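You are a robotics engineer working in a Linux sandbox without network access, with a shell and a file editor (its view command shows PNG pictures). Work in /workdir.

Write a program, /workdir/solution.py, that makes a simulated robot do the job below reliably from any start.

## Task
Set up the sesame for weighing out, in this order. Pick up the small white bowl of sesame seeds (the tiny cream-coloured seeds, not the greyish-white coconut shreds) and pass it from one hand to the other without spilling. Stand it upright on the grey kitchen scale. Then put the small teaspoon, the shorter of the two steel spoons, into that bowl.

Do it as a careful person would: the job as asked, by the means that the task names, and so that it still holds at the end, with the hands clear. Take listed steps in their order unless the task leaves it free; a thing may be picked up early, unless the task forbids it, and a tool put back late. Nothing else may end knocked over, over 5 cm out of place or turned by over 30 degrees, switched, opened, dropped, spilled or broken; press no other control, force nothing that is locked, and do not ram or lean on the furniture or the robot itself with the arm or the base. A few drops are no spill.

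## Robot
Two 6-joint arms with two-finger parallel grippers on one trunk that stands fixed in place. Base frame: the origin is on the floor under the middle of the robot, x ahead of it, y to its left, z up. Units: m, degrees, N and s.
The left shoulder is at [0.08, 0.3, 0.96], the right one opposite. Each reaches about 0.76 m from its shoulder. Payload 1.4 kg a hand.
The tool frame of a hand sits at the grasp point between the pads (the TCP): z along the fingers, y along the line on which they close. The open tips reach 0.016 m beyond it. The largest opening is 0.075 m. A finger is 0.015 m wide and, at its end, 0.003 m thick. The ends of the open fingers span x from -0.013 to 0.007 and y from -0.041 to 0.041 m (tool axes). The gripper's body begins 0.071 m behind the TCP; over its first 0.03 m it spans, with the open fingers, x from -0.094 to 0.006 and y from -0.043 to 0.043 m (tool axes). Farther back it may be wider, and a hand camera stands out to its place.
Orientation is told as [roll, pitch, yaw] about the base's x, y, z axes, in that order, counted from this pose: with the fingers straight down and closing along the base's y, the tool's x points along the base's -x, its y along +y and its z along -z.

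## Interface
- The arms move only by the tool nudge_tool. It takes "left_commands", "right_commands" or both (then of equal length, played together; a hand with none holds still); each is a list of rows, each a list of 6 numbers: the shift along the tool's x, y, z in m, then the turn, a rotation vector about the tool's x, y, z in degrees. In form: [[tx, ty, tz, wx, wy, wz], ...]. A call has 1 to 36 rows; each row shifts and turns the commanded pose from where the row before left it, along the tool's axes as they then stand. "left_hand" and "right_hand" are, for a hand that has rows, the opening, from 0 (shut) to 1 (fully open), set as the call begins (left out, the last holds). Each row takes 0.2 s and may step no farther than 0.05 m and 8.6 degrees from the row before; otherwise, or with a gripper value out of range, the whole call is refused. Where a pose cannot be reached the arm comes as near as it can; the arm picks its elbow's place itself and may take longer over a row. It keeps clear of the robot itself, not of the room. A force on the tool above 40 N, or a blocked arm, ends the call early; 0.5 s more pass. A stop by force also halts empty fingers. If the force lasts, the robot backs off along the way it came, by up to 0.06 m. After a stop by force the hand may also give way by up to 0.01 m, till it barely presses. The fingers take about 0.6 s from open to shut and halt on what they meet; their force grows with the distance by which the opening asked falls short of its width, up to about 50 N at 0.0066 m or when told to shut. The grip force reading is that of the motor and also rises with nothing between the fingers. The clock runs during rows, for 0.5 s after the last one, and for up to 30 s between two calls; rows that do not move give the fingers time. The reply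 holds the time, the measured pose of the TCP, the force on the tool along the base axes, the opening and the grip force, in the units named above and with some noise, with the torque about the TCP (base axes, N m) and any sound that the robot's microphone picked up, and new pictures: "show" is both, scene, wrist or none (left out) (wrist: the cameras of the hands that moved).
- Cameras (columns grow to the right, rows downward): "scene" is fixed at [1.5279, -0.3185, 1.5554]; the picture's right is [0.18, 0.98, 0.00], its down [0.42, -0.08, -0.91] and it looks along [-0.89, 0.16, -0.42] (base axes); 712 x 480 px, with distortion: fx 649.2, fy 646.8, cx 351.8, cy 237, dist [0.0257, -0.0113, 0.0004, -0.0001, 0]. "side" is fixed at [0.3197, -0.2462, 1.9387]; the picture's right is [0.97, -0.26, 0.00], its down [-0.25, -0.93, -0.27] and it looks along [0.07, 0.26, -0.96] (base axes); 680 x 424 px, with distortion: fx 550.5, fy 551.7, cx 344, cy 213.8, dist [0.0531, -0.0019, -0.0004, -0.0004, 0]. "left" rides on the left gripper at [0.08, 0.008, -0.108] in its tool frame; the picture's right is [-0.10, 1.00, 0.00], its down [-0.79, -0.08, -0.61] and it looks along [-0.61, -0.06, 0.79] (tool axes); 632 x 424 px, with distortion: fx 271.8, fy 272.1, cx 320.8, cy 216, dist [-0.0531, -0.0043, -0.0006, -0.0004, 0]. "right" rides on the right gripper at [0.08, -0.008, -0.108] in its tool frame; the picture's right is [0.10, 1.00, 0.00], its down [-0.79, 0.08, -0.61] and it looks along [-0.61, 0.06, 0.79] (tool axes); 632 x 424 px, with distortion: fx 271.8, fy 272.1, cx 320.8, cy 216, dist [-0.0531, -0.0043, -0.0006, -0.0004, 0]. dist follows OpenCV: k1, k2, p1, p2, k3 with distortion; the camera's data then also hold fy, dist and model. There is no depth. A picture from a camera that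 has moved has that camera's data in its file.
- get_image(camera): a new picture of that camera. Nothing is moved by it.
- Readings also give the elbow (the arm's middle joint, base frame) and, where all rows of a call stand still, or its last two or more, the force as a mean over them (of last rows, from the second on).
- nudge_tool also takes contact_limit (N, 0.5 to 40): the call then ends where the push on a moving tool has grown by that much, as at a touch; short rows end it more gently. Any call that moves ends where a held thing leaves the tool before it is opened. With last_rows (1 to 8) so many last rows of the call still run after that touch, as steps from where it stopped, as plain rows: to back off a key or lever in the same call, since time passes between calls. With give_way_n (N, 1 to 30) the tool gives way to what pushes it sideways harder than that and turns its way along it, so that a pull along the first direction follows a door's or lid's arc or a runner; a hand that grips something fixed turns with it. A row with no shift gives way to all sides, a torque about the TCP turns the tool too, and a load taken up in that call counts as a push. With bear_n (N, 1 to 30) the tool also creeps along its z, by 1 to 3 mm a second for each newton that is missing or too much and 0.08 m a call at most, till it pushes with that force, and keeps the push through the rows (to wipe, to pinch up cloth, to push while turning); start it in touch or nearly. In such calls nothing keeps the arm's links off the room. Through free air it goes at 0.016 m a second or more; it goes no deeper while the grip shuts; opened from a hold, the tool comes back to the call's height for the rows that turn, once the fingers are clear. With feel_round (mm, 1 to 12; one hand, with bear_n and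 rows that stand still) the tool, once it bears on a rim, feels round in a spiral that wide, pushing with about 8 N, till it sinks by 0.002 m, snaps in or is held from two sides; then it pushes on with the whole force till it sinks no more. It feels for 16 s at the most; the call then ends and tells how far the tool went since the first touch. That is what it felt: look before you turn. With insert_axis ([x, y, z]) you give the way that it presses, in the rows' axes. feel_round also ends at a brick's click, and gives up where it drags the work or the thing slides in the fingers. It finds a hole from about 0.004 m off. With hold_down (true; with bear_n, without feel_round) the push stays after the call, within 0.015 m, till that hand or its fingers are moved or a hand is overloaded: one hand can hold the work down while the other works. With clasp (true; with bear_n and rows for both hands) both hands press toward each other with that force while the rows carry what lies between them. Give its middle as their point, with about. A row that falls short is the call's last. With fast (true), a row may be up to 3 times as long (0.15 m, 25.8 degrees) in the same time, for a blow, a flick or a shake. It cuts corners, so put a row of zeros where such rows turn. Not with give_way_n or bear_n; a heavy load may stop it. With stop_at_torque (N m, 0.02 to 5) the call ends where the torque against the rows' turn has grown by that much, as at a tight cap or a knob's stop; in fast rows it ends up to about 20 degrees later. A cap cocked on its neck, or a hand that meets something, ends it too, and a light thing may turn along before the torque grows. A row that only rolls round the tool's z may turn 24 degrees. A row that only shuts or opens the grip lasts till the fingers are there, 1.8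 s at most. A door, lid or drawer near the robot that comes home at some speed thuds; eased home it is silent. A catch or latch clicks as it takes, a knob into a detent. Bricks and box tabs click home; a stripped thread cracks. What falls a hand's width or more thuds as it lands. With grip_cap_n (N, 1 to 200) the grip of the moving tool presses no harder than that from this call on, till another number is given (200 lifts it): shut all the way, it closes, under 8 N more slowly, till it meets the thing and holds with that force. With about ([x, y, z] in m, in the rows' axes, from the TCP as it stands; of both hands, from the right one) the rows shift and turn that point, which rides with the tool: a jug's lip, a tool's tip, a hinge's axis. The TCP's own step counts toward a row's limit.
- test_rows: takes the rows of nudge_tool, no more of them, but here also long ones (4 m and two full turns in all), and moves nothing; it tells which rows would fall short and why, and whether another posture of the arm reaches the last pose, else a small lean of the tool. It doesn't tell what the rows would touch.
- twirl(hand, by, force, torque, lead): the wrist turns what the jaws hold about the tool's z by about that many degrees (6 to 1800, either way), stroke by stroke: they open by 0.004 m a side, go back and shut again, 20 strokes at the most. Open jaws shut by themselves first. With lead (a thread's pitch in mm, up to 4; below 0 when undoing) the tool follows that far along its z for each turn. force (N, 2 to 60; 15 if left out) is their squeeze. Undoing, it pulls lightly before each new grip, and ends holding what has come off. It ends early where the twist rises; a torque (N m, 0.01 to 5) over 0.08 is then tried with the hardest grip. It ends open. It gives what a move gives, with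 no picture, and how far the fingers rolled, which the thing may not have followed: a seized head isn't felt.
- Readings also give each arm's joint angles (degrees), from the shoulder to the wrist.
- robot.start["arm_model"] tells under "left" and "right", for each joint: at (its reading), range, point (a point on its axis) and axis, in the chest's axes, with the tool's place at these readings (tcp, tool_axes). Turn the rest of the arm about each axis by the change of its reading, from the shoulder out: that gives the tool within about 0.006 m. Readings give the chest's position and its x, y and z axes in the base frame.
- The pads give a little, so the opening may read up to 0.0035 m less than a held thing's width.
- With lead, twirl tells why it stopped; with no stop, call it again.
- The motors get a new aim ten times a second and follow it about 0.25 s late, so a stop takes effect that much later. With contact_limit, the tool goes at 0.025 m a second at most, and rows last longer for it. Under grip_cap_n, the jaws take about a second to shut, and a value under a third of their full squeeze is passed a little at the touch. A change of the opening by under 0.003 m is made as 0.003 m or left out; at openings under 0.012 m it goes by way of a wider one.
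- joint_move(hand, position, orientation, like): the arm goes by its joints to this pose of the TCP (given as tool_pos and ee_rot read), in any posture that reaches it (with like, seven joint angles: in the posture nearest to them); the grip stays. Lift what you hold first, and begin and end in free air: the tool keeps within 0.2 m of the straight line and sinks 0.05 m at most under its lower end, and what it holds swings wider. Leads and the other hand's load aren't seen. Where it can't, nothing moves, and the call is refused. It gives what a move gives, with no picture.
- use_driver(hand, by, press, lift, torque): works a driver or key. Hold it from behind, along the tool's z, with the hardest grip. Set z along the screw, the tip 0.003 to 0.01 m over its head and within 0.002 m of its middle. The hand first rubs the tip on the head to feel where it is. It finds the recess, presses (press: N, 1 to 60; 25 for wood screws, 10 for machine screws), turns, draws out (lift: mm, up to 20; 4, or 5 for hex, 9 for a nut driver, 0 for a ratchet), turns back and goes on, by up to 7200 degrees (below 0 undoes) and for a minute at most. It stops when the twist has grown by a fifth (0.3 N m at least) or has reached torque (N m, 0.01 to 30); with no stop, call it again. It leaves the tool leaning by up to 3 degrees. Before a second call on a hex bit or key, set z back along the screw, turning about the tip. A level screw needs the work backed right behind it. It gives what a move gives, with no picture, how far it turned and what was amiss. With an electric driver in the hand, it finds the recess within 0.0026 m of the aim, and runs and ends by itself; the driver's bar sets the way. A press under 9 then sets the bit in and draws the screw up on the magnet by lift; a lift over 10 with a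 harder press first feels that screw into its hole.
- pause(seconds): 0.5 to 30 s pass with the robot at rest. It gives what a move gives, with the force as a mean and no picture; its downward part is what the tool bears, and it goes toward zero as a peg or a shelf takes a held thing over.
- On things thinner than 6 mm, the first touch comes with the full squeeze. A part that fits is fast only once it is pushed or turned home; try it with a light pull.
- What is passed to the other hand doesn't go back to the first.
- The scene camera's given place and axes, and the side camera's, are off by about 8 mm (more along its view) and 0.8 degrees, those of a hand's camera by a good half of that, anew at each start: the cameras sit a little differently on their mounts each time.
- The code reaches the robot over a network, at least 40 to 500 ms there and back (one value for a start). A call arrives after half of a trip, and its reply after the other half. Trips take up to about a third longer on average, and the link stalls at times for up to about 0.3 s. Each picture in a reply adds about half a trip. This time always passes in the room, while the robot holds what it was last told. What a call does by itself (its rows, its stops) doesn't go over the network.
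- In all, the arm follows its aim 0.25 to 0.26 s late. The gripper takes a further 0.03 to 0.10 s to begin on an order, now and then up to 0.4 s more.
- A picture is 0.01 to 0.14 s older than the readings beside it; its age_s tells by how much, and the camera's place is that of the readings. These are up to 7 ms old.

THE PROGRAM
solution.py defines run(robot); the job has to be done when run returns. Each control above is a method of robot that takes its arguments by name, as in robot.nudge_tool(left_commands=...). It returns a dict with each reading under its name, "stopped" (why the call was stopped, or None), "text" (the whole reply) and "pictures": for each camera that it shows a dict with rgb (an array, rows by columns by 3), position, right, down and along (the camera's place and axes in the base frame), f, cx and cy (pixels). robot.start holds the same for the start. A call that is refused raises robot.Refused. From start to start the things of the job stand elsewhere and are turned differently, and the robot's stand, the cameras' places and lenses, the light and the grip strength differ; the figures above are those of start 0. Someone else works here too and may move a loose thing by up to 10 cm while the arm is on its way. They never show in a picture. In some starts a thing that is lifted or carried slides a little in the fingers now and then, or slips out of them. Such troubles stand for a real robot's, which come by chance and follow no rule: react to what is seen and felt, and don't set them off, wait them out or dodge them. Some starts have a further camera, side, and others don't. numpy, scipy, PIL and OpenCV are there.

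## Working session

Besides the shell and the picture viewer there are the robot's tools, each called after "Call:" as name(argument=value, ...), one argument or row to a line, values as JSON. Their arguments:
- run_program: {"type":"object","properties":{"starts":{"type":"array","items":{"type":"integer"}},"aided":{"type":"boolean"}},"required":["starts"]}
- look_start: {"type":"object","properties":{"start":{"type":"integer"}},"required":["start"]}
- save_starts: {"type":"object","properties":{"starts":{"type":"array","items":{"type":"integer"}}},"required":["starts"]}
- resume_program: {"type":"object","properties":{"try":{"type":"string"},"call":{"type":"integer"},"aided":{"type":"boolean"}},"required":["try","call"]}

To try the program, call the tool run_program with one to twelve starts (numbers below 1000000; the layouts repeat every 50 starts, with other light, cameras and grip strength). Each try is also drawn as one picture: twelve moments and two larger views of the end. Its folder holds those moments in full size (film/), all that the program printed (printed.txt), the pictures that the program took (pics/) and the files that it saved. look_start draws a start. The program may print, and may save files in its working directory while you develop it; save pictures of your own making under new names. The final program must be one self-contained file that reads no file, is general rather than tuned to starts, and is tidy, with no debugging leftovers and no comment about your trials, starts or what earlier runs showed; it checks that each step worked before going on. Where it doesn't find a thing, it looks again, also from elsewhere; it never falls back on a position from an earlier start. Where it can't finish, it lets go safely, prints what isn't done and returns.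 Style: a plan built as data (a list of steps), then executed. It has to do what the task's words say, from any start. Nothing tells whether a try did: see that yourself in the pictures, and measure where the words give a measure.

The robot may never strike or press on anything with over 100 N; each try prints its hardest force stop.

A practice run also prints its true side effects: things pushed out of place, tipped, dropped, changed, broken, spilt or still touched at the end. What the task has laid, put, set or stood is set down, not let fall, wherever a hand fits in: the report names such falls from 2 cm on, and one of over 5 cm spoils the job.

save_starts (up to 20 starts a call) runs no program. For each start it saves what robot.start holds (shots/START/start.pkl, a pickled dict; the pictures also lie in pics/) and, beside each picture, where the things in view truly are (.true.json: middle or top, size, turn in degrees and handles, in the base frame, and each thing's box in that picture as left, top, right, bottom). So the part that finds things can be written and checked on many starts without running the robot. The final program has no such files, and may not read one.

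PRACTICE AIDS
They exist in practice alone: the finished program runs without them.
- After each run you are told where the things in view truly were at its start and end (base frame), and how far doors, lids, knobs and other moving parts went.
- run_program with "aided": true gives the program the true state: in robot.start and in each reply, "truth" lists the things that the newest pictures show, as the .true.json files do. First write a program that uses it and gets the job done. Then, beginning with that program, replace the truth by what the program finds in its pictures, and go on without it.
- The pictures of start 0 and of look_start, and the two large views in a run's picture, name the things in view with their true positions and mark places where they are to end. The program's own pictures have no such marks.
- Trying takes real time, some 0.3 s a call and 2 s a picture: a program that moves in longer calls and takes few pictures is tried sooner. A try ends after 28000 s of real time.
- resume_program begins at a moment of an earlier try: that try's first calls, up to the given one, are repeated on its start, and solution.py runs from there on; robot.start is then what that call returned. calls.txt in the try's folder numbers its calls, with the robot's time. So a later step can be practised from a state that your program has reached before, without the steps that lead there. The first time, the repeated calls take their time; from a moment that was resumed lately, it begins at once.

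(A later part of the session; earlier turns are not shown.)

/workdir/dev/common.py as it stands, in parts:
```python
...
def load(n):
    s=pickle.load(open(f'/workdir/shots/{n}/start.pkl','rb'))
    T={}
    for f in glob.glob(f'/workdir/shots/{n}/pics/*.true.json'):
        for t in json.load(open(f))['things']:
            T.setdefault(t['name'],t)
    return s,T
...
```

```bash
cd /workdir && cat dev/src/20_view.py dev/src/30_map.py
```

```text
# ---------------------------------------------------------------- pictures

# A finger's outline: its outer edge as (z, thickness), its inner face's far edge as (z, x).
FINGER_FRONT = 0.008
FINGER_OUTER = np.array([[11, 2.2], [5, 3.3], [-1, 4.3], [-9, 5.7], [-17, 8.0], [-25, 11.3], [-33, 14.6],
                         [-41, 18.2], [-47, 20.7]]) / 1000
FINGER_INNER = np.array([[11, -8.6], [7, -12.0], [3, -15.4], [-1, -18.3], [-6, -21.0], [-11, -26.0],
                         [-17, -30.0], [-23, -33.1]]) / 1000


def finger_edges(opening):
    """Polylines in the tool's frame along the edges of both fingers."""
    edges = []
    for sign in (-1, 1):
        face = sign * opening / 2
        edges.append(np.array([[FINGER_FRONT, face + sign * thick, z] for z, thick in FINGER_OUTER]))
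        edges.append(np.array([[x, face, z] for z, x in FINGER_INNER]))
        edges.append(np.array([[0.006, face + sign * y, 0.0157] for y in (0.0008, 0.0012)]))
    return edges


class View:
    """A picture from a hand's camera, with the camera's pose."""

    def __init__(self, picture, arm):
        self.rgb, self.arm = np.asarray(picture["rgb"]), arm
        self.read_joints, self.opening = arm.read_joints, arm.opening
        self.focal = np.array([picture["f"], picture.get("fy", picture["f"])])
        self.centre = np.array([picture["cx"], picture["cy"]])
        self.distortion = np.array(picture.get("dist", np.zeros(5)), float)
        self.size = np.array(self.rgb.shape[1::-1])
        if arm.eye is None:
            stated = from_axes([picture["right"], picture["down"], picture["along"]], picture["position"])
            arm.eye = inverse(arm.reading) @ stated
        self.pose = arm.pose @ arm.eye
        self.free = self.free_of_hand()

    def project(self, points, camera=None):
        """Pixels of these points; points out of the camera's field land far outside the picture."""
        local = placed(inverse(self.pose if camera is None else camera), points)
        x, y = np.moveaxis(local[..., :2] / np.maximum(local[..., 2:], 1e-4), -1, 0)
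        k1, k2, p1, p2, k3 = self.distortion
        r2 = np.minimum(x * x + y * y, 3.0)
        radial = 1 + r2 * (k1 + r2 * (k2 + r2 * k3))
        u = x * radial + 2 * p1 * np.clip(x * y, -2, 2) + p2 * (r2 + 2 * np.minimum(x * x, 3))
        v = y * radial + 2 * p2 * np.clip(x * y, -2, 2) + p1 * (r2 + 2 * np.minimum(y * y, 3))
        return np.clip(np.stack([u, v], axis=-1) * self.focal + self.centre, -3000, 3000)

    def free_of_hand(self):
        """Mask of the pixels that the hand itself does not cover."""
        covered = np.zeros(self.rgb.shape[:2], np.uint8)
        edges, half = finger_edges(self.opening), self.opening / 2
        parts = [np.column_stack(combos([0.008, -0.09], [-0.062, 0.062], [-0.062, -0.11]))]
        for sign, finger in ((-1, edges[:3]), (1, edges[3:])):
            root = combos([0.008, -0.07], [sign * half, sign * (half + 0.023)], [-0.05, -0.07])
            parts.append(np.vstack(finger + [np.column_stack(root)]))
        for part in parts:
            outline = cv2.convexHull(self.project(part, self.arm.eye).astype(np.int32))
            cv2.fillConvexPoly(covered, outline, 1)
        covered[[0, -1], :] = covered[:, [0, -1]] = 0
        free = cv2.dilate(covered, np.ones((9, 9), np.uint8)) == 0
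        free[[0, -1], :] = free[:, [0, -1]] = False
        return free

    def shows(self, pixels):
        column, row = np.moveaxis(np.clip(np.rint(pixels), 0, self.size - 1).astype(int), -1, 0)
        return self.free[row, column]

    def detail(self, points, camera=None):
        """The length on a level surface that one pixel covers at these points, at its worst."""
        local = placed(inverse(self.pose if camera is None else camera), points)
        drop = (self.pose if camera is None else camera)[..., None, 2, 3] - points[..., 2]
        return length(local) * np.abs(local[..., 2]) / np.maximum(drop, 1e-3) / self.focal[0]

    def flatten(self, points):
        """The picture's colours at a grid of points, and where these are in view."""
        pixels = self.project(points).astype(np.float32)
        colours = cv2.remap(blur(self.rgb, 0.5), pixels[..., 0], pixels[..., 1], cv2.INTER_LINEAR)
        return colours, self.shows(pixels)


def find_fingers(arm, views):
    """Correct the camera's place on the hand, so that the open fingers' outline fits the pictures."""
    tensor = 0.0
    for view in views:
        shade = blur(np.log(view.rgb + 15.0), 1.0)
        shade = np.dstack([shade.mean(axis=2), 2 * (shade[..., 0] - shade[..., 2])])
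        across, down = cv2.Sobel(shade, -1, 1, 0), cv2.Sobel(shade, -1, 0, 1)
        parts = np.stack([(across * across).sum(2), (across * down).sum(2), (down * down).sum(2)])
        tensor = tensor + parts / (parts[0] + parts[2] + 0.02) ** 0.75
    edges = finger_edges(MAX_OPENING)
    points = np.vstack(edges)
    ahead = points + 0.1 * np.vstack([np.gradient(edge, axis=0) for edge in edges])
    dx, dy = unit(views[0].project(ahead, arm.eye) - views[0].project(points, arm.eye)).T
    best = np.zeros(3)
    for reach, count in ((0.013, 27), (0.0012, 9)):
        shifts = best + np.column_stack(combos(*[np.linspace(-reach, reach, count)] * 3))
        pixels = views[0].project(points + shifts[:, None], arm.eye)
        xx, xy, yy = (sample(part, pixels) for part in tensor)
        best = shifts[(xx * dy * dy - 2 * xy * dx * dy + yy * dx * dx).mean(axis=1).argmax()]
    arm.eye = shifted(arm.eye, -best)
    for view in views:
        view.free = view.free_of_hand()


# ---------------------------------------------------------------- the counter's pattern as a map

class CounterMap:
    """The stone pattern seen from above; it calibrates the arms and locates later pictures."""
    CELL = 0.0015
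    CORNER = np.array([0.25, -0.66])
    SHAPE = (480, 880)

    def __init__(self):
        self.views = []
        self.pattern = self.known = None

    @classmethod
    def points(cls, cells, height=COUNTER):
        flat = cls.CORNER + cls.CELL * np.asarray(cells)
        return np.concatenate([flat, np.full(flat.shape[:-1] + (1,), height)], axis=-1)

    @classmethod
    def grid(cls, height=COUNTER):
        return cls.points(np.moveaxis(np.indices(cls.SHAPE), 0, -1), height)

    def pattern_of(self, view):
        """The view's stone pattern at even contrast, and how much each cell of it is worth."""
        grid = self.grid()
        colours, seen = view.flatten(grid)
        detail = view.detail(grid)
        seen &= detail < 0.0045
        if not seen.any():
            return np.zeros(self.SHAPE, np.float32), np.zeros(self.SHAPE)
        grey = colours.mean(axis=2)
        seen &= blur(grey, 1.0) < 2.2 * np.percentile(grey[seen], 25) + 35
        seen = cv2.erode(seen.astype(np.float32), np.ones((5, 5), np.uint8))

        def mean(image, sigma):
            return blur(image * seen, sigma) / (blur(seen, sigma) + 1e-3)

        redness = colours[..., 0] - 0.5 * colours[..., 2]
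        pattern = mean(redness, 0.8) - mean(redness, 5.0)
        return seen * pattern / np.sqrt(mean(pattern ** 2, 10.0) + 1), seen / (detail + 0.001) ** 3

    @staticmethod
    def match(pattern, worth, other, other_worth, search, step):
        """Cells of one pattern, and where the patches round them lie in the other."""
        half = 11
        side = 2 * half + 1
        filled = cv2.blur((worth > 0).astype(np.float32), (side, side)) > 0.8
        filled &= cv2.blur((other_worth > 0).astype(np.float32), (side + search, side + search)) > 0.4
        margin = half + search
        other = np.pad(other, margin)
        pairs = []
        for row, column in step * np.argwhere(filled[::step, ::step]):
            patch = pattern[max(row - half, 0):row + half + 1, max(column - half, 0):column + half + 1]
            if patch.shape != (side, side):
                continue
            window = other[row:row + 2 * margin + 1, column:column + 2 * margin + 1]
            scores = cv2.matchTemplate(window, patch, cv2.TM_CCORR) / (np.linalg.norm(patch) * side + 1e-6)
            _, best, _, (b, a) = cv2.minMaxLoc(scores)
            if best > 0.4 and 0 < a < 2 * search and 0 < b < 2 * search:
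                lines = (scores[a - 1:a + 2, b], scores[a, b - 1:b + 2])
                da, db = ((low - high) / (2 * (low - 2 * top + high) - 1e-9) for low, top, high in lines)
                pairs.append((row, column, row + a + da - search, column + b + db - search))
        pairs = np.array(pairs).reshape(-1, 4)
        if len(pairs) >= 12:
            _, agree = cv2.findHomography(pairs[:, :2], pairs[:, 2:], cv2.RANSAC, 1.5)
            if agree is not None and agree.sum() >= max(12, 0.2 * len(pairs)):
                return pairs[agree.ravel() > 0]
        return pairs[:0]

    def rays(self, view, cells):
        return unit(placed(inverse(view.pose), self.points(cells)))

    def build(self, views):
        """Fit the arms' joint offsets and the views' poses so that the views' patterns agree."""
        self.views = views
        arms = list(dict.fromkeys(view.arm for view in views))
        eyes = [arm.eye for arm in arms]
        spread = np.concatenate([np.tile([0.04] * 6 + [0.001] * 3 + [0.008] * 3, len(arms)),
                                 np.tile([0.0008] * 3 + [0.0025] * 3, len(views))])
        split = 12 * len(arms)
        state = np.zeros(len(spread))
        state[:split].reshape(-1, 12)[:, :6] = [arm.offsets / 0.04 for arm in arms]

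        def apply(state):
            values = state * spread
            for arm, eye, own in zip(arms, eyes, values[:split].reshape(-1, 12)):
                arm.offsets, arm.eye = own[:6], pose(turn(own[9:]), own[6:9]) @ eye
            for arm in arms:
                mine = [index for index, view in enumerate(views) if view.arm is arm]
                cameras = arm.chain.forward(np.array([views[i].read_joints for i in mine]) + arm.offsets) @ arm.eye
                for index, camera in zip(mine, cameras):
                    views[index].pose = nudged(camera, values[split + 6 * index:][:6])

        def errors(state, links):
            apply(state)
            out = [0.5 * state[:split], 0.5 * state[split:]]
            for one, rays, other, other_rays in links:
                rays = rays @ one.pose[:3, :3].T
                points = one.pose[:3, 3] + rays * (COUNTER - one.pose[2, 3]) / rays[:, 2:]
                out.append(one.focal[0] * (unit(placed(inverse(other.pose), points)) - other_rays).ravel())
            return np.concatenate(out)

        apply(state)
        for search in (50, 25, 5):
            patterns = {view: self.pattern_of(view) for view in views}
            links = []
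            for one, other in combinations(views, 2):
                pairs = self.match(*patterns[one], *patterns[other], search, 12)
                pairs = pairs[::1 + len(pairs) // 60]
                if len(pairs):
                    links.append((one, self.rays(one, pairs[:, :2]), other, self.rays(other, pairs[:, 2:])))
            if not links:
                raise Trouble("the counter's pattern cannot be made out")
            state = least_squares(errors, state, args=(links,), loss="soft_l1", max_nfev=25).x
            apply(state)
        linked = {view for link in links for view in link[::2]}
        patterns, worths = np.array([self.pattern_of(view) for view in linked]).swapaxes(0, 1)
        self.known = worths.sum(axis=0)
        self.pattern = ((patterns * worths).sum(axis=0) / (self.known + 1e-9)).astype(np.float32)
        return linked

    def locate(self, view):
        """Refine a view's pose against the map. True if enough of the pattern was found."""
        guess = view.pose
        spread = np.array([0.004] * 3 + [0.015] * 3)
        state = np.zeros(6)

        def errors(state, rays, points):
            seen = unit(placed(inverse(nudged(guess, state * spread)), points))
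            return np.concatenate([state, view.focal[0] * (seen - rays).ravel()])

        for search in (20, 4):
            pairs = self.match(*self.pattern_of(view), self.pattern, self.known, search, 7)
            if len(pairs) < 25:
                view.pose = guess
                return False
            given = (self.rays(view, pairs[:, :2]), self.points(pairs[:, 2:]))
            state = least_squares(errors, state, args=given, loss="soft_l1", max_nfev=25).x
            view.pose = nudged(guess, state * spread)
        view.matches = len(pairs)
        return True
```

```bash
cd /workdir && cat dev/src/40_find.py dev/src/50_plan.py dev/dbg.py dev/e2.py dev/mock.py dev/common.py dev/lib.py dev/sub.py; cat /tmp/dry.py
```

```text
# ---------------------------------------------------------------- finding the bowl

def rim_points(rim, count=90, radius=BOWL_RADIUS):
    return placed(rim, radius * heading(np.linspace(0, 2 * np.pi, count, endpoint=False)))


def edge_field(image, sigma):
    """The image's gradient along rows and columns, levelled so that every clear edge counts alike."""
    smooth = blur(np.log(image + 25.0), sigma)
    field = np.stack([cv2.Sobel(smooth, -1, 0, 1), cv2.Sobel(smooth, -1, 1, 0)]) / 8
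    return field / (np.hypot(*field) + 0.015)


def find_bowls(views, height):
    """Middles of the white rims that lie level at this height, the clearest first."""
    grid = CounterMap.grid(height)
    cells = np.indices((91, 91)) - 45.0
    distance = np.hypot(*cells) + 1e-6
    ring = np.exp(-0.5 * (distance - BOWL_RADIUS / CounterMap.CELL) ** 2)
    ring /= ring.sum()
    total, worth = np.zeros((2,) + CounterMap.SHAPE)
    for view in views:
        colours, seen = view.flatten(grid)
        weight = seen / np.maximum(view.detail(grid) / 0.002, 1) ** 3
        grey = colours.mean(axis=2)
        bright = np.clip(blur(grey, 1.5) / 120, 0, 1)
        for part, direction in zip(edge_field(grey, 0.8), cells / distance):
            total -= cv2.filter2D(part * bright * weight, -1, direction * ring)
        worth += cv2.filter2D(weight, -1, ring)
    score = total / (worth + 0.15)
    bowls = []
    for _ in range(10):
        cell = np.unravel_index(score.argmax(), score.shape)
        if score[cell] < 0.25:
            break
        bowls.append(grid[cell])
        score[length(grid - grid[cell]) < 1.8 * BOWL_RADIUS] = 0
    return bowls


def creaminess(views, middle):
    """The share of a bowl's filling that is as bright and as cream-coloured as sesame."""
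    x, y = combos(*[np.linspace(-0.032, 0.032, 25)] * 2)
    disc = np.column_stack([x, y, 0 * x])[np.hypot(x, y) < 0.032] + middle
    shares, weights = [0.0], [1e-3]
    for view in views:
        sight = unit(middle - view.pose[:3, 3])
        pixels = view.project(disc + 0.008 * (sight - UP) * [1, 1, 0])
        wall = view.project(rim_points(pose(np.eye(3), middle), radius=BOWL_RADIUS - 0.003))
        if view.shows(pixels).mean() < 0.7 or view.shows(wall).mean() < 0.5 or sight[2] > -0.4:
            continue
        filling, china = (np.stack([sample(view.rgb[..., c].astype(float), at[view.shows(at)]) for c in range(3)], -1)
                          for at in (pixels, wall))
        white = np.median(china[china.sum(axis=1) >= np.median(china.sum(axis=1))], axis=0)
        red, green, blue = (filling / white).T
        shares.append(np.mean((green > 0.8) & (blue < 0.95 * green) & (blue > 0.6 * red) & (red < 1.2 * green)))
        weights.append((0.002 / view.detail(middle[None])[0]) ** 2)
    return np.average(shares, weights=weights)


def fit_rim(views, rim, spread, reach=0.006):
    """Fit the rim's pose to its outer edge in the views. Also gives the share of it that was matched."""
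    spread = np.array(spread, float)
    state = np.zeros(5)

    def moved(state):
        return nudged(rim, np.append(state * spread, 0.0))

    def errors(state, finds):
        points = rim_points(moved(state))
        return np.concatenate([0.3 * state] + [((view.project(points[which]) - pixels) * normals).sum(axis=1)
                                               for view, which, pixels, normals in finds])

    shades = [blur(view.rgb.mean(axis=2) / 150, 0.7) for view in views]
    for window in (reach, reach / 2, 0.002):
        finds = []
        for view, shade in zip(views, shades):
            pixels = view.project(rim_points(moved(state)))
            along = unit(np.roll(pixels, -1, axis=0) - np.roll(pixels, 1, axis=0) + 1e-9)
            normals = along[:, ::-1] * [1, -1]
            normals *= np.sign(((pixels - pixels.mean(axis=0)) * normals).sum())
            span = max(2.0, window * view.focal[0] / length(rim[:3, 3] - view.pose[:3, 3]))
            steps = np.arange(-span, span, 0.25)
            scan = pixels[:, None] + steps[:, None] * normals[:, None]
            drop = sample(shade, scan - 0.7 * normals[:, None]) - sample(shade, scan + 0.7 * normals[:, None])
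            best = (np.sqrt(np.maximum(drop, 0)) * (1 - 0.5 * (steps / span) ** 2)).argmax(axis=1)
            which = np.flatnonzero(view.shows(scan).all(axis=1) & (drop[np.arange(len(best)), best] > 0.04))
            finds.append((view, which, scan[which, best[which]], normals[which]))
        fit = least_squares(errors, state, args=(finds,), loss="cauchy", f_scale=0.7, max_nfev=30)
        state = fit.x
    return moved(state), np.sum(np.abs(fit.fun[5:]) < 1.0) / (90 * len(views))


# ---------------------------------------------------------------- choosing poses

def hand_balls(opening):
    """Balls (x, y, z, radius) in the tool's frame that cover the hand; the first two are the fingertips."""
    half = opening / 2
    fingers = [(-0.002, half + 0.001, 0.007, 0.009), (-0.008, half + 0.004, -0.020, 0.016),
               (-0.012, half + 0.008, -0.053, 0.022), (-0.045, half + 0.008, -0.060, 0.020),
               (-0.080, half + 0.008, -0.063, 0.015), (-0.014, 0.026, -0.086, 0.022), (-0.070, 0.026, -0.086, 0.025)]
    body = [(-0.044, 0, -0.11, 0.04), (-0.044, 0, -0.16, 0.042), (-0.044, 0, -0.21, 0.045),
            (0.04, 0, -0.113, 0.014), (0.085, 0, -0.113, 0.022)]
    return np.array([(x, sign * y, z, radius) for x, y, z, radius in fingers for sign in (-1, 1)] + body)


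def arm_balls(arm, joints, opening):
    """Middles and radii of balls that cover the hand, wrist and forearm."""
    tool, points, _ = arm.chain.links(joints)
    hand = hand_balls(opening)
    elbow, wrist = points[..., 2:3, :], points[..., 3:4, :]
    forearm = elbow + (wrist - elbow) * np.linspace(0, 1, 5)[:, None]
    middles = np.concatenate([placed(tool, hand[:, :3]), forearm, points[..., 4:5, :]], axis=-2)
    return middles, np.concatenate([hand[:, 3], [0.05] * 6])


def rim_grasps(azimuth, lean, flip, depth=0.006):
    """Tool poses, in the frame of the rim, that pinch the wall, the fingers leaning along the rim."""
    out, slope = heading(azimuth), np.radians(WALL_LEAN)
    down = -np.sin(slope) * out - np.cos(slope) * UP
    y = np.asarray(flip)[..., None] * (np.cos(slope) * out - np.sin(slope) * UP)
    z = np.cos(lean)[..., None] * down - np.sin(lean)[..., None] * np.cross(y, down)
    return pose(np.stack([np.cross(y, z), y, z], axis=-1), (BOWL_RADIUS - 0.002) * out + depth * down)


def postures(count=30000):
    """A fixed spread of postures with the hand out over the counter."""
    low, high = np.radians([-25, -10, 40, 0, 45, -105]), np.radians([70, 70, 125, 81, 135, 105])
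    return np.random.default_rng(0).uniform(low, high, (count, 6))


import faulthandler,sys,pickle,time
faulthandler.dump_traceback_later(900,exit=True,file=sys.__stderr__)
np.set_printoptions(precision=4,suppress=True,linewidth=200)
LOG=[]
class Spy:
    def __init__(s,robot): s.robot=robot; s.start=robot.start; s.Refused=robot.Refused; s.truth={}; s.note(s.start,'start',{})
    def note(s,r,name,a):
        LOG.append(dict(tag=name,r=r,args=a))
        for t in r.get('truth',[]) or []: s.truth[t['name']]=t
        if r.get('stopped'): print('STOPPED',r['stopped'])
        return r
    def nudge_tool(s,**a): return s.note(s.robot.nudge_tool(**a),'nudge',a)
    def get_image(s,**a): return s.note(s.robot.get_image(**a),'image',a)
    def pause(s,**a): return s.note(s.robot.pause(**a),'pause',a)
def dump(): pickle.dump(LOG,open('log.pkl','wb'))
def tell(tag,arm,goal=None):
    r=arm.reply;h=arm.name; d=difference(goal,arm.pose) if goal is not None else np.zeros(6)
    print(f'[{len(LOG)}] {tag} {h} t={r["time_s"]} p={arm.pose[:3,3]} err={np.round(d[:3]*1e3,1)} {np.round(np.degrees(d[3:]),1)} q={np.round(np.degrees(arm.joints))} F={r[h+"_contact_force"]} o={arm.opening} g={r[h+"_gripper_force"]}')
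PARK=np.radians([-15,0,75,76,90,0])
SURVEY=np.radians([[0,5,68,76,88,0],[25,5,72,74,100,45],[42,15,62,72,95,20],[30,32,50,72,85,-75],[18,30,55,72,80,75]])
def look(M,arm,tag):
    v=arm.snap(); ok=M.locate(v)
    if ok: arm.drift=difference(v.pose@inverse(arm.eye),arm.chain.forward(arm.joints))
    print(f'[{len(LOG)}] look',tag,arm.name,ok,getattr(v,'matches',0),'drift',np.round(arm.drift[:3]*1e3,1),np.round(np.degrees(arm.drift[3:]),1))
    return v
def survey(robot):
    arms={h:Arm(robot,h) for h in HANDS}; views=[]
    for a in arms.values():
        a.glide(shifted(a.pose,UP*max(0,1.015-a.pose[2,3])),speed=.2); a.play(PARK)
    for a in arms.values():
        mine=[]
        for q in SURVEY: a.play(q); mine.append(a.snap())
        a.play(PARK); find_fingers(a,mine); views+=mine
    M=CounterMap(); print('linked',len(M.build(views)),[np.round(np.degrees(a.offsets),1) for a in arms.values()])
    return arms,M,views
def run(robot):
    robot=Spy(robot)
    try: main(robot)
    finally: dump()
def main(robot):
    arms,M,views=survey(robot); robot.get_image(camera='side')
    B=find_bowls(views,COUNTER+BOWL_HEIGHT); b=max(B,key=lambda b:creaminess(views,b)); print([(x,round(creaminess(views,x),2)) for x in B])
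    a=arms['left']; rim=pose(np.eye(3),b)
    az,lean=combos(np.radians(np.arange(185,225,5.)),np.radians([35,40,45,50.]))
    G=rim_grasps(az,lean,-np.ones(len(az))); q,room=a.solve(rim@G,np.radians([25,60,60,40,90,0]))
    k=(np.minimum(room,.3)-.2*lean).argmax(); print('grasp',np.degrees([az[k],lean[k],room[k]])); G=G[k]
    out=np.cos(np.radians(WALL_LEAN))*UP+np.sin(np.radians(WALL_LEAN))*heading(az[k])
    a.play(a.solve(shifted(rim@G,.12*out),q[k])[0],opening=.03); tell('high',a)
    for i in range(2):
        v=look(M,a,'high'); rim,sh=fit_rim([v],rim,[.01,.01,1e-5,1e-5,1e-5]); r5,s5=fit_rim([v],rim,[.01,.01,.01,.1,.1]); print('rim',rim[:3,3],sh,r5[:3,3],s5); robot.pause(seconds=1)
    a.glide(shifted(rim@G,.04*out)); a.settle(shifted(rim@G,.04*out)); tell('pre',a,shifted(rim@G,.04*out))
    v=look(M,a,'pre'); r2,sh=fit_rim([v],rim,[.01,.01,1e-5,1e-5,1e-5]); print('rim',r2[:3,3],sh)
    a.glide(rim@G,speed=.04); tell('at',a,rim@G); a.settle(rim@G); tell('at',a,rim@G)
    look(M,a,'at'); robot.get_image(camera='side'); robot.get_image(camera='scene')
    a.grip(0); tell('shut',a,rim@G); look(M,a,'shut'); print(robot.truth.get('sesame bowl'))
    up=shifted(rim@G,.03*UP); a.glide(up,speed=.04); tell('up',a,up); look(M,a,'up'); robot.get_image(camera='scene'); print(robot.truth.get('sesame bowl'))
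    robot.pause(seconds=4); robot.get_image(camera='side'); print(robot.truth.get('sesame bowl'))
    mid=shifted(up,[-.13,0,0]); a.glide(mid,speed=.06); tell('mid',a,mid); look(M,a,'mid'); robot.get_image(camera='scene'); print(robot.truth.get('sesame bowl'))
    r=arms['right']
    for qq in SURVEY[[1,4,3]]:
        r.play(qq-np.radians([12,0,0,0,0,0])); look(M,r,'other')
    r.play(PARK)
    a.glide(up,speed=.06)
    for dz in(.015,.008,.004,0,-.004,-.008):
        g=shifted(rim@G,dz*UP); a.glide(g,speed=.03); tell('down %.3f'%dz,a,g)
    robot.get_image(camera='side'); print(robot.truth.get('sesame bowl'))
    a.grip(.025); tell('open',a); a.glide(shifted(rim@G,.06*out),speed=.05); look(M,a,'away'); a.play(PARK)
import sys,time,importlib.util,os
sys.path.insert(0,'/workdir/dev')
from common import *; from kin import *
class Mock:
    class Refused(Exception): pass
    def __init__(s,n):
        s.start,T=load(n); s.start['truth']=list(T.values()); s.K={h:Kin(s.start,h) for h in('left','right')}
        s.T={h:read_pose(s.start,h) for h in s.K}; s.q={h:s.K[h].q0.copy() for h in s.K}; s.o={h:.075 for h in s.K}; s.t=0; s.calls=0
    def reply(s):
        r=dict(s.start); r['time_s']=round(s.t,1); s.calls+=1
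        for h in s.K:
            T=s.K[h].fk(s.q[h]); r[h+'_tool_pos']=list(T[:3,3]); r[h+'_ee_rot']=list(Rot.from_matrix(T[:3,:3]@DOWN).as_euler('xyz',degrees=True))
            q=np.zeros(7); q[J]=np.degrees(s.q[h]); r[h+'_joint angles']=list(q); r[h+'_opening']=s.o[h]
        return r
    def nudge_tool(s,**a):
        for h in s.K:
            rows=a.get(h+'_commands')
            if rows is None: continue
            assert 1<=len(rows)<=36
            if h+'_hand' in a: s.o[h]=max(.003,a[h+'_hand']*.075)
            for x in rows:
                assert np.linalg.norm(x[:3])<=.05 and np.linalg.norm(x[3:])<=8.6,x
                s.T[h]=s.T[h]@pose(rotv(np.radians(x[3:])),x[:3]); s.q[h],e=s.K[h].ik(s.T[h],s.q[h])
                if e>2e-3: print('MOCK: short',h,round(e,4),np.round(np.degrees(s.q[h])))
            n=len(rows)
        s.t+=.2*n+.5
        return s.reply()
    def get_image(s,camera):
        return s.reply()
    def pause(s,seconds): return s.reply()
if __name__=='__main__':
    os.chdir('/tmp')
    sp=importlib.util.spec_from_file_location('sol','/workdir/solution.py'); m=importlib.util.module_from_spec(sp); sp.loader.exec_module(m)
    t=time.time(); r=Mock(int(sys.argv[1])); m.run(r); print('mock done',r.calls,'calls',round(time.time()-t,1),'s')
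import pickle, json, glob, os, numpy as np, cv2
def load(n):
    s=pickle.load(open(f'/workdir/shots/{n}/start.pkl','rb'))
    T={}
    for f in glob.glob(f'/workdir/shots/{n}/pics/*.true.json'):
        for t in json.load(open(f))['things']:
            T.setdefault(t['name'],t)
    return s,T
def save(name,rgb): cv2.imwrite('/workdir/view/'+name,cv2.cvtColor(np.ascontiguousarray(rgb),cv2.COLOR_RGB2BGR))
def tile(ims,cols):
    h=max(i.shape[0] for i in ims); w=max(i.shape[1] for i in ims)
    rows=(len(ims)+cols-1)//cols
    o=np.zeros((rows*h,cols*w,3),np.uint8)
    for k,i in enumerate(ims):
        o[k//cols*h:k//cols*h+i.shape[0],k%cols*w:k%cols*w+i.shape[1]]=i
    return o
from kin import *
def camT(p):
    R=np.c_[p['right'],p['down'],p['along']]; U,_,V=np.linalg.svd(R)
    return pose(U@V,p['position'])
def camK(p): return np.array([[p['f'],0,p['cx']],[0,p.get('fy',p['f']),p['cy']],[0,0,1.]]),np.array(p.get('dist',np.zeros(5)),float)
def proj(p,X,T=None):
    T=camT(p) if T is None else T; K,D=camK(p)
    Xc=(np.atleast_2d(X)-T[:3,3])@T[:3,:3]
    x=Xc[:,:2]/np.maximum(Xc[:,2:],1e-3); r2=(x**2).sum(1,keepdims=True)
    u=x*(1+D[0]*r2+D[1]*r2**2)+np.c_[2*D[2]*x[:,0]*x[:,1]+D[3]*(r2[:,0]+2*x[:,0]**2),D[2]*(r2[:,0]+2*x[:,1]**2)+2*D[3]*x[:,0]*x[:,1]]
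    u=u*[K[0,0],K[1,1]]+K[:2,2]
    u[(r2[:,0]>3.2)|(Xc[:,2]<1e-3)]=np.nan
    return u
def circle(c,r,n=60):
    a=np.linspace(0,2*np.pi,n); return np.array(c)+r*np.c_[np.cos(a),np.sin(a),0*a]
def rect(t,z):
    c=np.array(t['centre']);a=np.radians(t['yaw']);u=np.array([np.cos(a),np.sin(a),0]);v=np.array([-u[1],u[0],0]);c[2]=z
    P=[c+u*t['size'][0]/2*i+v*t['size'][1]/2*j for i,j in((1,1),(1,-1),(-1,-1),(-1,1),(1,1))]
    return np.vstack([np.linspace(P[i],P[i+1],15) for i in range(4)])
def draw(im,uv,col=(0,255,0),s=1):
    for u in uv:
        if np.isfinite(u).all() and abs(u).max()<5000: cv2.circle(im,(int(round((u[0]+.5)*s-.5)),int(round((u[1]+.5)*s-.5))),1 if s>1 else 0,col,-1)
def log(run): return pickle.load(open(glob.glob(f'/workdir/runs/{run:03d}_*/log.pkl')[0],'rb'))
def tr(r,name):
    for x in r.get('truth',[]):
        if x['name']==name: return x
import glob,types,sys
import common
def build(extra=''):
    src=''.join(open(f).read() for f in sorted(glob.glob('/workdir/dev/src/*.py')))+extra
    m=types.ModuleType('sol'); sys.modules['sol']=m; exec(compile(src,'sol','exec'),m.__dict__); return m
class Stub:
    def __init__(s,start): s.start=start
def sub(f,a,b,n=1):
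    f='/workdir/dev/'+f; s=open(f).read(); assert a in s,(f,a); open(f,'w').write(s.replace(a,b) if n==0 else s.replace(a,b,n))
import sys; sys.path.insert(0,'/workdir/dev')
import os; os.chdir('/tmp')
from mock import *
import lib
S=lib.build(open('/workdir/dev/dbg.py').read()+open('/workdir/dev/'+sys.argv[1]).read())
S.CounterMap.build=lambda s,v:v; S.CounterMap.locate=lambda s,v:True
S.find_bowls=lambda v,h:[np.array([.687,.014,h])]; S.fit_rim=lambda v,r,s,reach=0:(r,1.)
r=Mock(7); S.run(r); print('calls',r.calls,r.t)
```

```bash
cd /workdir && ls runs runs/006_start7 runs/006_start7/pics | head -120; cat runs/006_start7/printed.txt; cat shots/7/pics/000_side.true.json 2>/dev/null | python3 -c "
import json,sys
d=json.load(sys.stdin)
for t in d['things']: print({k:v for k,v in t.items() if k!='box'})
"
```

```text
runs:
003_start5
004_start6
005_start6
006_start7

runs/006_start7:
calls.txt
film
film.png
log.pkl
pics
printed.txt
solution.py

runs/006_start7/pics:
000_left.json
000_left.png
000_right.json
000_right.png
000_scene.json
000_scene.png
000_side.json
000_side.png
007_left.json
007_left.png
010_left.json
010_left.png
013_left.json
013_left.png
016_left.json
016_left.png
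020_left.json
020_left.png
024_right.json
024_right.png
027_right.json
027_right.png
029_right.json
029_right.png
032_right.json
032_right.png
036_right.json
036_right.png
039_side.json
039_side.png
043_left.json
043_left.png
045_left.json
045_left.png
052_left.json
052_left.png
061_left.json
061_left.png
062_side.json
062_side.png
063_scene.json
063_scene.png
065_left.json
065_left.png
068_left.json
068_left.png
069_scene.json
069_scene.png
071_side.json
071_side.png
074_left.json
074_left.png
075_scene.json
075_scene.png
077_right.json
077_right.png
080_right.json
080_right.png
084_right.json
084_right.png
096_side.json
096_side.png
099_left.json
099_left.png
linked 10 [array([ 0.9,  0. , -0.1, -0.5, -0. ,  1. ]), array([-1.5, -0.3,  0.7,  1.3, -0.9,  3.7])]
[(array([0.685 , 0.003 , 0.9485]), np.float64(0.99)), (array([ 0.742 , -0.099 ,  0.9485]), np.float64(0.34)), (array([ 0.8605, -0.105 ,  0.9485]), np.float64(0.0)), (array([0.6925, 0.117 , 0.9485]), np.float64(0.05)), (array([0.7885, 0.1815, 0.9485]), np.float64(0.04)), (array([0.9025, 0.1665, 0.9485]), np.float64(0.0)), (array([ 0.961 , -0.051 ,  0.9485]), np.float64(0.0))]
grasp [185.      40.      20.0145]
[31] high left t=87.0 p=[ 0.574  -0.0042  1.0512] err=[0. 0. 0.] [0. 0. 0.] q=[ 29.  43.  42.  49.  72. -59.] F=[5.7, -2.6, 3.2] o=0.03 g=0.2
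[32] look high left True 371 drift [ 0.3  3.6 -2.5] [0.2 0.2 0.2]
rim [0.6856 0.0032 0.9485] 0.4888888888888889 [0.6853 0.0038 0.9492] 0.4777777777777778
[34] look high left True 364 drift [ 0.3  3.5 -2.7] [0.3 0.3 0.1]
rim [0.6857 0.0032 0.9485] 0.4777777777777778 [0.6848 0.005  0.9502] 0.4777777777777778
[38] pre left t=98.4 p=[ 0.6144 -0.0034  0.9773] err=[-0.4  0.3  0.7] [0.3 0.1 0.1] q=[ 27.  51.  44.  39.  70. -61.] F=[-10.5, 4.4, -2.2] o=0.03 g=0.1
[39] look pre left True 165 drift [-1.2  1.1 -1.8] [ 0.3  0.2 -0.1]
rim [0.6848 0.0061 0.9501] 0.7222222222222222
[40] at left t=102.3 p=[ 0.6326 -0.0007  0.9396] err=[ 1.4 -0.7  3.7] [-0.2 -0.2  0.1] q=[ 26.  56.  42.  36.  69. -62.] F=[-7.5, 3.3, -1.3] o=0.03 g=0.0
[45] at left t=109.2 p=[ 0.6334 -0.0011  0.9399] err=[ 0.5 -0.2  3.4] [-0.2 -0.4  0.1] q=[ 26.  57.  41.  37.  69. -62.] F=[-5.2, 3.2, -2.2] o=0.03 g=0.1
[46] look at left True 101 drift [-0.7  2.  -2.5] [ 0.6  0.4 -0.1]
[49] shut left t=113.6 p=[0.6323 0.0004 0.9377] err=[ 1.6 -1.8  5.7] [-0.7 -1.1 -0.4] q=[ 26.  57.  41.  38.  69. -61.] F=[-0.1, 0.1, 0.0] o=0.0039 g=55.8
[50] look shut left True 106 drift [-0.5  2.7 -2.6] [ 0.6  0.4 -0. ]
{'name': 'sesame bowl', 'centre': [0.686, 0.014, 0.926], 'size': [0.115, 0.114, 0.049], 'yaw': -91.0, 'tilt': 5, 'foot_top_z': [0.896, 0.957]}
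[51] up left t=117.4 p=[0.6247 0.0048 0.951 ] err=[ 9.3 -6.1 22.3] [-1.7 -4.4 -0.8] q=[ 26.  61.  29.  49.  69. -61.] F=[-6.2, 3.6, -4.1] o=0.0039 g=55.9
[52] look up left True 123 drift [-0.9  2.8 -3. ] [0.3 0.3 0.1]
{'name': 'sesame bowl', 'centre': [0.677, 0.018, 0.936], 'size': [0.115, 0.114, 0.049], 'yaw': -91.0, 'tilt': 2, 'foot_top_z': [0.908, 0.964]}
{'name': 'sesame bowl', 'centre': [0.677, 0.018, 0.936], 'size': [0.115, 0.114, 0.049], 'yaw': -91.0, 'tilt': 2, 'foot_top_z': [0.908, 0.964]}
[56] mid left t=131.4 p=[0.5051 0.009  0.9539] err=[ -1.2 -10.3  19.4] [-2.3 -2.8 -2. ] q=[ 33.  26.  88.  22.  76. -55.] F=[4.6, -0.6, -0.2] o=0.0039 g=55.6
[57] look mid left True 210 drift [ 0.8  4.5 -2.4] [0.4 0.2 0.2]
{'name': 'sesame bowl', 'centre': [0.559, 0.023, 0.942], 'size': [0.115, 0.114, 0.049], 'yaw': -90.0, 'tilt': 4, 'foot_top_z': [0.911, 0.972]}
[60] look other right True 1099 drift [0.3 0.3 0.4] [ 0.3 -0.2 -0. ]
[62] look other right True 495 drift [0.4 0.6 0.6] [0.1 0.1 0.1]
[65] look other right True 275 drift [ 0.2 -1.1 -0.8] [ 0.3  0.  -0. ]
[68] down 0.015 left t=168.0 p=[0.626  0.0003 0.94  ] err=[ 7.9 -1.6 18.3] [-0.9 -3.5 -0.9] q=[ 26.  59.  36.  43.  69. -60.] F=[-4.7, 2.1, -3.0] o=0.0039 g=55.8
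[69] down 0.008 left t=170.8 p=[ 0.6277 -0.0005  0.9395] err=[ 6.2 -0.8 11.8] [-0.5 -2.8 -0.9] q=[ 26.  58.  38.  41.  69. -60.] F=[0.3, 0.0, -0.6] o=0.0039 g=55.8
[70] down 0.004 left t=173.1 p=[ 0.6274 -0.0007  0.9392] err=[ 6.5 -0.6  8.1] [-0.5 -2.7 -0.7] q=[ 26.  58.  38.  41.  69. -60.] F=[-3.3, 1.6, -0.8] o=0.0039 g=56.4
[71] down 0.000 left t=175.3 p=[ 0.6291 -0.0023  0.9387] err=[4.8 0.9 4.6] [-0.3 -1.8 -0.3] q=[ 26.  57.  40.  39.  69. -61.] F=[3.8, -1.9, 1.5] o=0.0039 g=55.9
[72] down -0.004 left t=177.2 p=[ 0.6302 -0.0033  0.9384] err=[3.7 1.9 0.9] [-0.  -1.1 -0.3] q=[ 26.  57.  42.  37.  69. -61.] F=[12.0, -5.3, 4.2] o=0.0039 g=56.6
[73] down -0.008 left t=178.8 p=[ 0.6325 -0.0028  0.9378] err=[ 1.4  1.4 -2.5] [ 0.4 -0.4 -0.5] q=[ 26.  56.  43.  35.  69. -61.] F=[10.0, -5.0, 3.4] o=0.0039 g=56.1
{'name': 'sesame bowl', 'centre': [0.684, 0.005, 0.926], 'size': [0.115, 0.114, 0.049], 'yaw': -92.0, 'tilt': 5, 'foot_top_z': [0.896, 0.956]}
[75] open left t=182.5 p=[ 0.6321 -0.0044  0.9377] err=[0. 0. 0.] [0. 0. 0.] q=[ 26.  56.  43.  35.  69. -61.] F=[0.3, 0.5, -0.5] o=0.025 g=0.1
[77] look away left True 172 drift [ 0.3  3.7 -2.8] [0.2 0.3 0.2]
{'name': 'sesame bowl', 'centre': [0.687, 0.014, 0.925], 'size': [0.115, 0.114, 0.049], 'yaw': -90.0, 'tilt': 0, 'foot_top_z': [0.9, 0.949]}
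{'name': 'kitchen scale', 'centre': [0.516, -0.109, 0.909], 'size': [0.17, 0.22, 0.018], 'yaw': 179.0, 'tilt': 0, 'foot_top_z': [0.9, 0.918]}
{'name': 'teaspoon', 'centre': [0.461, 0.132, 0.907], 'size': [0.14, 0.029, 0.014], 'yaw': 33.0, 'tilt': 0, 'foot_top_z': [0.9, 0.914], 'handles': [[0.445, 0.121, 0.907]]}
{'name': 'kitchen scale tare button', 'centre': [0.462, -0.023, 0.919], 'handles': [[0.462, -0.023, 0.921]], 'moves': 'slides', 'axis': [0.0, 0.0, -1.0], 'now': -0.0, 'shut_open': [0.0, 0.002]}
{'name': 'walnut piece', 'centre': [0.654, 0.136, 0.93], 'size': [0.022, 0.013, 0.008], 'yaw': -79.0, 'tilt': 37, 'foot_top_z': [0.92, 0.939]}
{'name': 'walnut piece', 'centre': [0.674, 0.154, 0.929], 'size': [0.023, 0.027, 0.01], 'yaw': -87.0, 'tilt': 29, 'foot_top_z': [0.917, 0.942]}
{'name': 'right island unit drawer', 'centre': [0.602, -0.55, 0.779], 'handles': [[0.371, -0.55, 0.797]], 'moves': 'slides', 'axis': [-1.0, 0.0, 0.0], 'now': 0.0, 'shut_open': [0.0, 0.475]}
{'name': 'walnut piece', 'centre': [0.682, 0.169, 0.932], 'size': [0.022, 0.026, 0.008], 'yaw': -64.0, 'tilt': 65, 'foot_top_z': [0.919, 0.945]}
{'name': 'walnut half', 'centre': [0.664, 0.119, 0.93], 'size': [0.028, 0.038, 0.011], 'yaw': -99.0, 'tilt': 31, 'foot_top_z': [0.915, 0.945]}
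{'name': 'walnut half', 'centre': [0.677, 0.133, 0.933], 'size': [0.026, 0.037, 0.011], 'yaw': -91.0, 'tilt': 17, 'foot_top_z': [0.921, 0.944]}
{'name': 'hob power key', 'centre': [0.684, -0.46, 0.906], 'handles': [[0.684, -0.46, 0.908]], 'moves': 'slides', 'axis': [0.0, 0.0, -1.0], 'now': -0.0, 'shut_open': [0.0, 0.002]}
{'name': 'walnut piece', 'centre': [0.692, 0.166, 0.925], 'size': [0.018, 0.024, 0.008], 'yaw': -88.0, 'tilt': 35, 'foot_top_z': [0.914, 0.937]}
{'name': 'walnut piece', 'centre': [0.693, 0.156, 0.927], 'size': [0.026, 0.02, 0.01], 'yaw': -65.0, 'tilt': 50, 'foot_top_z': [0.912, 0.943]}
{'name': 'walnut piece', 'centre': [0.672, 0.099, 0.927], 'size': [0.018, 0.024, 0.009], 'yaw': -66.0, 'tilt': 60, 'foot_top_z': [0.914, 0.94]}
{'name': 'walnut bowl', 'centre': [0.694, 0.129, 0.925], 'size': [0.115, 0.114, 0.049], 'yaw': -90.0, 'tilt': 0, 'foot_top_z': [0.9, 0.949]}
{'name': 'hob minus key', 'centre': [0.684, -0.5, 0.906], 'handles': [[0.684, -0.5, 0.908]], 'moves': 'slides', 'axis': [0.0, 0.0, -1.0], 'now': -0.0, 'shut_open': [0.0, 0.002]}
```

View /workdir/start0/pics/000_side.png

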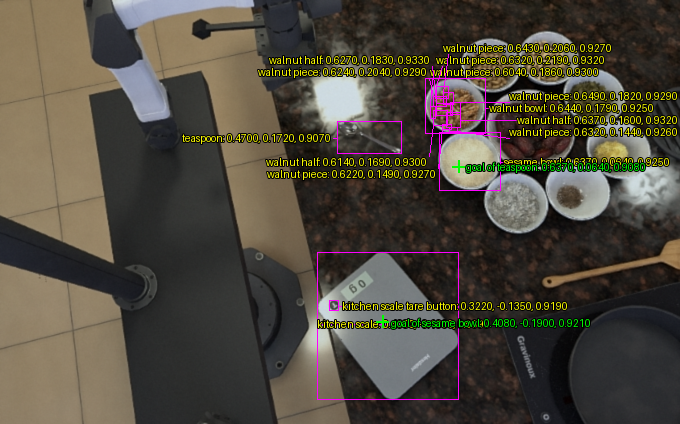

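```bash
cd /workdir/dev && cat t7.py && timeout 100 python3 t7.py 6 | cut -c1-220 | head -100; python3 -c "
from common import *
s,T=load(0); print(T['kitchen scale']); print(s['arm_model']['left']); print(s['arm_model']['right']['range'])"; nproc
```

```text
from common import *; import lib,sys
np.set_printoptions(precision=2,suppress=True,linewidth=190)
S=lib.build(); L=log(int(sys.argv[1])); rb=lib.Stub(L[0]['r']); arms={h:S.Arm(rb,h) for h in S.HANDS}
for i,e in enumerate(L):
    if e['tag']!='nudge': continue
    for h,a in arms.items():
        rows=e['args'].get(h+'_commands')
        if rows is None: continue
        q0=a.read_joints
        for x in rows: a.command=a.command@pose(rotv(np.radians(x[3:])),x[:3])
        a.read(e['r']); qc=a.chain.solve(a.command,a.read_joints)[0]
        T,P,A=a.chain.links(a.read_joints); tau=np.cross(T[:3,3]-P,[0,0,-1])[:,None]@A[...,None]
        if h=='left' or i<16: print(i+1,h[0],len(rows),'moved',np.round(np.degrees(a.read_joints-q0),1),'cmd-read',np.degrees(qc-a.read_joints),'arm',tau.ravel()[1:4], e['r'][h+'_opening'])
2 l 7 moved [  0.   -3.7 -25.3  29.2   0.   -0.1] cmd-read [-0.02 -0.   -0.62  0.32 -0.    0.08] arm [ 0.22  0.21 -0.04] 0.0749
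3 l 9 moved [-14.6  -3.8 -17.4  -7.   -0.1   0.2] cmd-read [-0.21 -0.27 -0.63 -0.   -0.3   0.16] arm [0.3  0.3  0.07] 0.0749
4 r 7 moved [  0.   -3.6 -25.3  29.3   0.    0. ] cmd-read [-0.04 -0.13 -0.75  0.48 -0.   -0.04] arm [ 0.23  0.21 -0.04] 0.0749
5 r 9 moved [-14.7  -3.5 -17.8  -6.4   0.5   0. ] cmd-read [-0.19 -0.78 -0.21 -0.31 -0.1   0.18] arm [0.3  0.3  0.07] 0.0749
6 l 5 moved [14.8  4.3 -7.  -0.1 -1.9  0.2] cmd-read [ 0.01  0.45 -0.62  0.07 -0.39  0.01] arm [0.32 0.3  0.09] 0.0749
8 l 8 moved [25.1  0.1  3.4 -1.8 11.5 44.8] cmd-read [-0.1   0.33 -0.04 -0.09  0.06  0.2 ] arm [0.34 0.32 0.09] 0.0749
10 l 11 moved [ 16.8   9.7  -9.5  -1.8  -4.6 -24.3] cmd-read [ 0.08  0.59 -0.52 -0.29 -0.36 -0.46] arm [0.38 0.31 0.09] 0.0749
12 l 21 moved [-11.5  17.1 -12.3  -0.2  -9.9 -94.9] cmd-read [-0.39  0.53 -0.22 -0.13 -0.43 -0.59] arm [0.47 0.33 0.1 ] 0.0749
14 l 36 moved [-12.2  -0.6   4.1   0.3  -5.3 147.7] cmd-read [-0.1  -0.83  0.66 -0.42 -0.09  0.71] arm [0.45 0.32 0.08] 0.0749
15 l 2 moved [-0.  -0.  -0.   0.2 -0.   1.3] cmd-read [-0.15 -0.83  0.74 -0.63 -0.09  0.45] arm [0.45 0.32 0.08] 0.0749
17 l 14 moved [-33.1 -30.1  20.    3.3   9.5 -74.4] cmd-read [-0.03 -0.73  0.69  0.04  0.44 -0.12] arm [0.3  0.3  0.08] 0.0749
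31 l 25 moved [ 43.2  41.8 -32.  -26.4 -17.6 -59.7] cmd-read [ 0.18  0.54 -0.26  0.22 -0.29 -0.5 ] arm [0.58 0.4  0.16] 0.03
36 l 8 moved [-1.8  7.9  1.1 -8.2 -1.4 -1.7] cmd-read [-0.22  0.51  0.19 -0.81 -0.69 -0.51] arm [0.61 0.4  0.16] 0.03
37 l 2 moved [-0.2  0.2  0.2 -1.1 -0.9 -0.5] cmd-read [-0.2   0.7   0.17 -0.35 -0.37 -0.41] arm [0.61 0.41 0.16] 0.03
38 l 2 moved [-0.1  0.2  0.5 -0.3 -0.1 -0. ] cmd-read [-0.13  0.75 -0.32  0.17 -0.14 -0.41] arm [0.61 0.41 0.16] 0.03
40 l 10 moved [-1.3  5.5 -1.7 -3.  -0.5 -0.9] cmd-read [-0.21  1.05 -1.27  0.32 -0.44 -0.29] arm [0.63 0.41 0.16] 0.03
41 l 2 moved [-0.1  0.8 -2.3  0.8 -0.1 -0.1] cmd-read [-0.13  0.62 -0.11  0.09 -0.4  -0.12] arm [0.63 0.41 0.16] 0.03
42 l 2 moved [ 0.1 -0.1  0.2 -0.   0.   0. ] cmd-read [-0.17  0.48  0.4   0.07 -0.37  0.04] arm [0.63 0.41 0.16] 0.03
43 l 2 moved [-0.2  0.1  0.6  0.1 -0.3 -0.1] cmd-read [-0.02  0.25  0.31 -0.02 -0.02  0.25] arm [0.63 0.41 0.16] 0.03
44 l 2 moved [ 0.  -0.   0.3 -0.2  0.1  0.1] cmd-read [0.05 0.06 0.03 0.07 0.18 0.33] arm [0.63 0.41 0.15] 0.03
45 l 2 moved [ 0.1  0.1 -0.3  0.3  0.2  0.1] cmd-read [ 0.05 -0.19  0.12 -0.12  0.21  0.37] arm [0.63 0.41 0.15] 0.03
49 l 5 moved [ 0.1 -0.1  0.3  0.3  0.3  0.4] cmd-read [-0.02 -0.07 -0.15 -0.39 -0.07 -0.06] arm [0.63 0.4  0.15] 0.0039
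51 l 10 moved [ -0.    3.7 -12.2  11.6  -0.1   0.6] cmd-read [ 0.13 -0.91 -0.39 -2.84 -0.08 -0.49] arm [0.62 0.39 0.14] 0.0039
56 l 29 moved [  7.1 -34.6  59.2 -27.    6.6   5.2] cmd-read [ 0.64 -1.81  0.65 -2.07 -1.16 -0.43] arm [0.51 0.4  0.15] 0.0039
67 l 31 moved [ -6.5  36.  -62.3  28.8  -6.5  -4.8] cmd-read [-0.2  -1.66  1.32 -3.59 -0.16 -0.98] arm [0.62 0.38 0.14] 0.0039
68 l 12 moved [-0.  -3.3 10.  -7.7 -0.1  0.1] cmd-read [-0.17 -0.83 -0.32 -1.7  -0.11 -1.08] arm [0.62 0.39 0.15] 0.0039
69 l 9 moved [-0.  -0.8  2.1 -2.2 -0.1 -0. ] cmd-read [-0.15 -0.7   0.42 -1.72 -0.03 -1.06] arm [0.62 0.4  0.15] 0.0039
70 l 7 moved [ 0.  -0.2  0.5 -0.3 -0.1 -0.1] cmd-read [-0.16 -0.75  1.32 -2.53  0.05 -0.94] arm [0.62 0.4  0.15] 0.0039
71 l 6 moved [ 0.1 -0.4  1.3 -1.6 -0.  -0.4] cmd-read [-0.21 -0.61  1.39 -2.01  0.09 -0.5 ] arm [0.62 0.4  0.15] 0.0039
72 l 4 moved [ 0.  -0.6  1.8 -1.9  0.   0. ] cmd-read [-0.26 -0.15  0.88 -1.2   0.05 -0.53] arm [0.63 0.4  0.15] 0.0039
73 l 3 moved [-0.1 -0.6  1.7 -2.1 -0.   0.1] cmd-read [-0.12  0.28  0.3  -0.18  0.09 -0.6 ] arm [0.63 0.41 0.16] 0.0039
75 l 5 moved [ 0.2  0.2 -0.3  0.1  0.   0. ] cmd-read [-0.27  0.13  0.56 -0.27  0.05 -0.64] arm [0.63 0.41 0.16] 0.025
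76 l 12 moved [ 1.2 -6.5  1.5  6.2  0.8  0.4] cmd-read [ 0.25 -1.09 -0.33  0.3   0.49  0.26] arm [0.6  0.4  0.15] 0.025
78 l 26 moved [-42.4 -49.   30.3  34.3  19.8  60.1] cmd-read [-0.05 -0.66  0.28  0.21  0.52  0.38] arm [0.3  0.3  0.07] 0.025
{'name': 'kitchen scale', 'centre': [0.408, -0.19, 0.909], 'size': [0.17, 0.22, 0.018], 'yaw': -155.0, 'tilt': 0, 'foot_top_z': [0.9, 0.918], 'box': [317, 252, 458, 399]}
{'at': [0.04, 4.72, 0.0, 87.39, 87.6, 90.13, -0.31], 'range': [[-148.0, 173.0], [-88.0, 118.0], [0.0, 0.0], [2.0, 175.0], [-88.0, 88.0], [2.0, 178.0], [-118.0, 118.0]], 'point': [[0.06, 0.3, -0.0409], [0.08, 0.3, 0.0], [0.08, 0.3, 0.0], [0.1017, 0.2999, 0.2631], [0.3487, 0.2997, 0.3141], [0.3886, 0.2997, 0.2403], [0.3493, 0.2999, 0.2048]], 'axis': [[0.0, 0.0, -1.0], [0.0008, 1.0, 0.0], [0.0, 0.0, 0.0], [0.0008, 1.0, 0.0], [0.0008, 1.0, 0.0], [1.0, -0.0008, 0.0051], [-0.0051, -0.0022, 1.0]], 'slides': [False, False, False, False, False, False, False], 'tcp': [0.306, 0.3004, 0.0735], 'tool_axes': [[-1.0, 0.0063, -0.0051], [0.0062, 1.0, 0.0022], [0.0051, 0.0022, -1.0]]}
[[-148.0, 173.0], [-88.0, 118.0], [0.0, 0.0], [2.0, 175.0], [-88.0, 88.0], [2.0, 178.0], [-118.0, 118.0]]
2
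```

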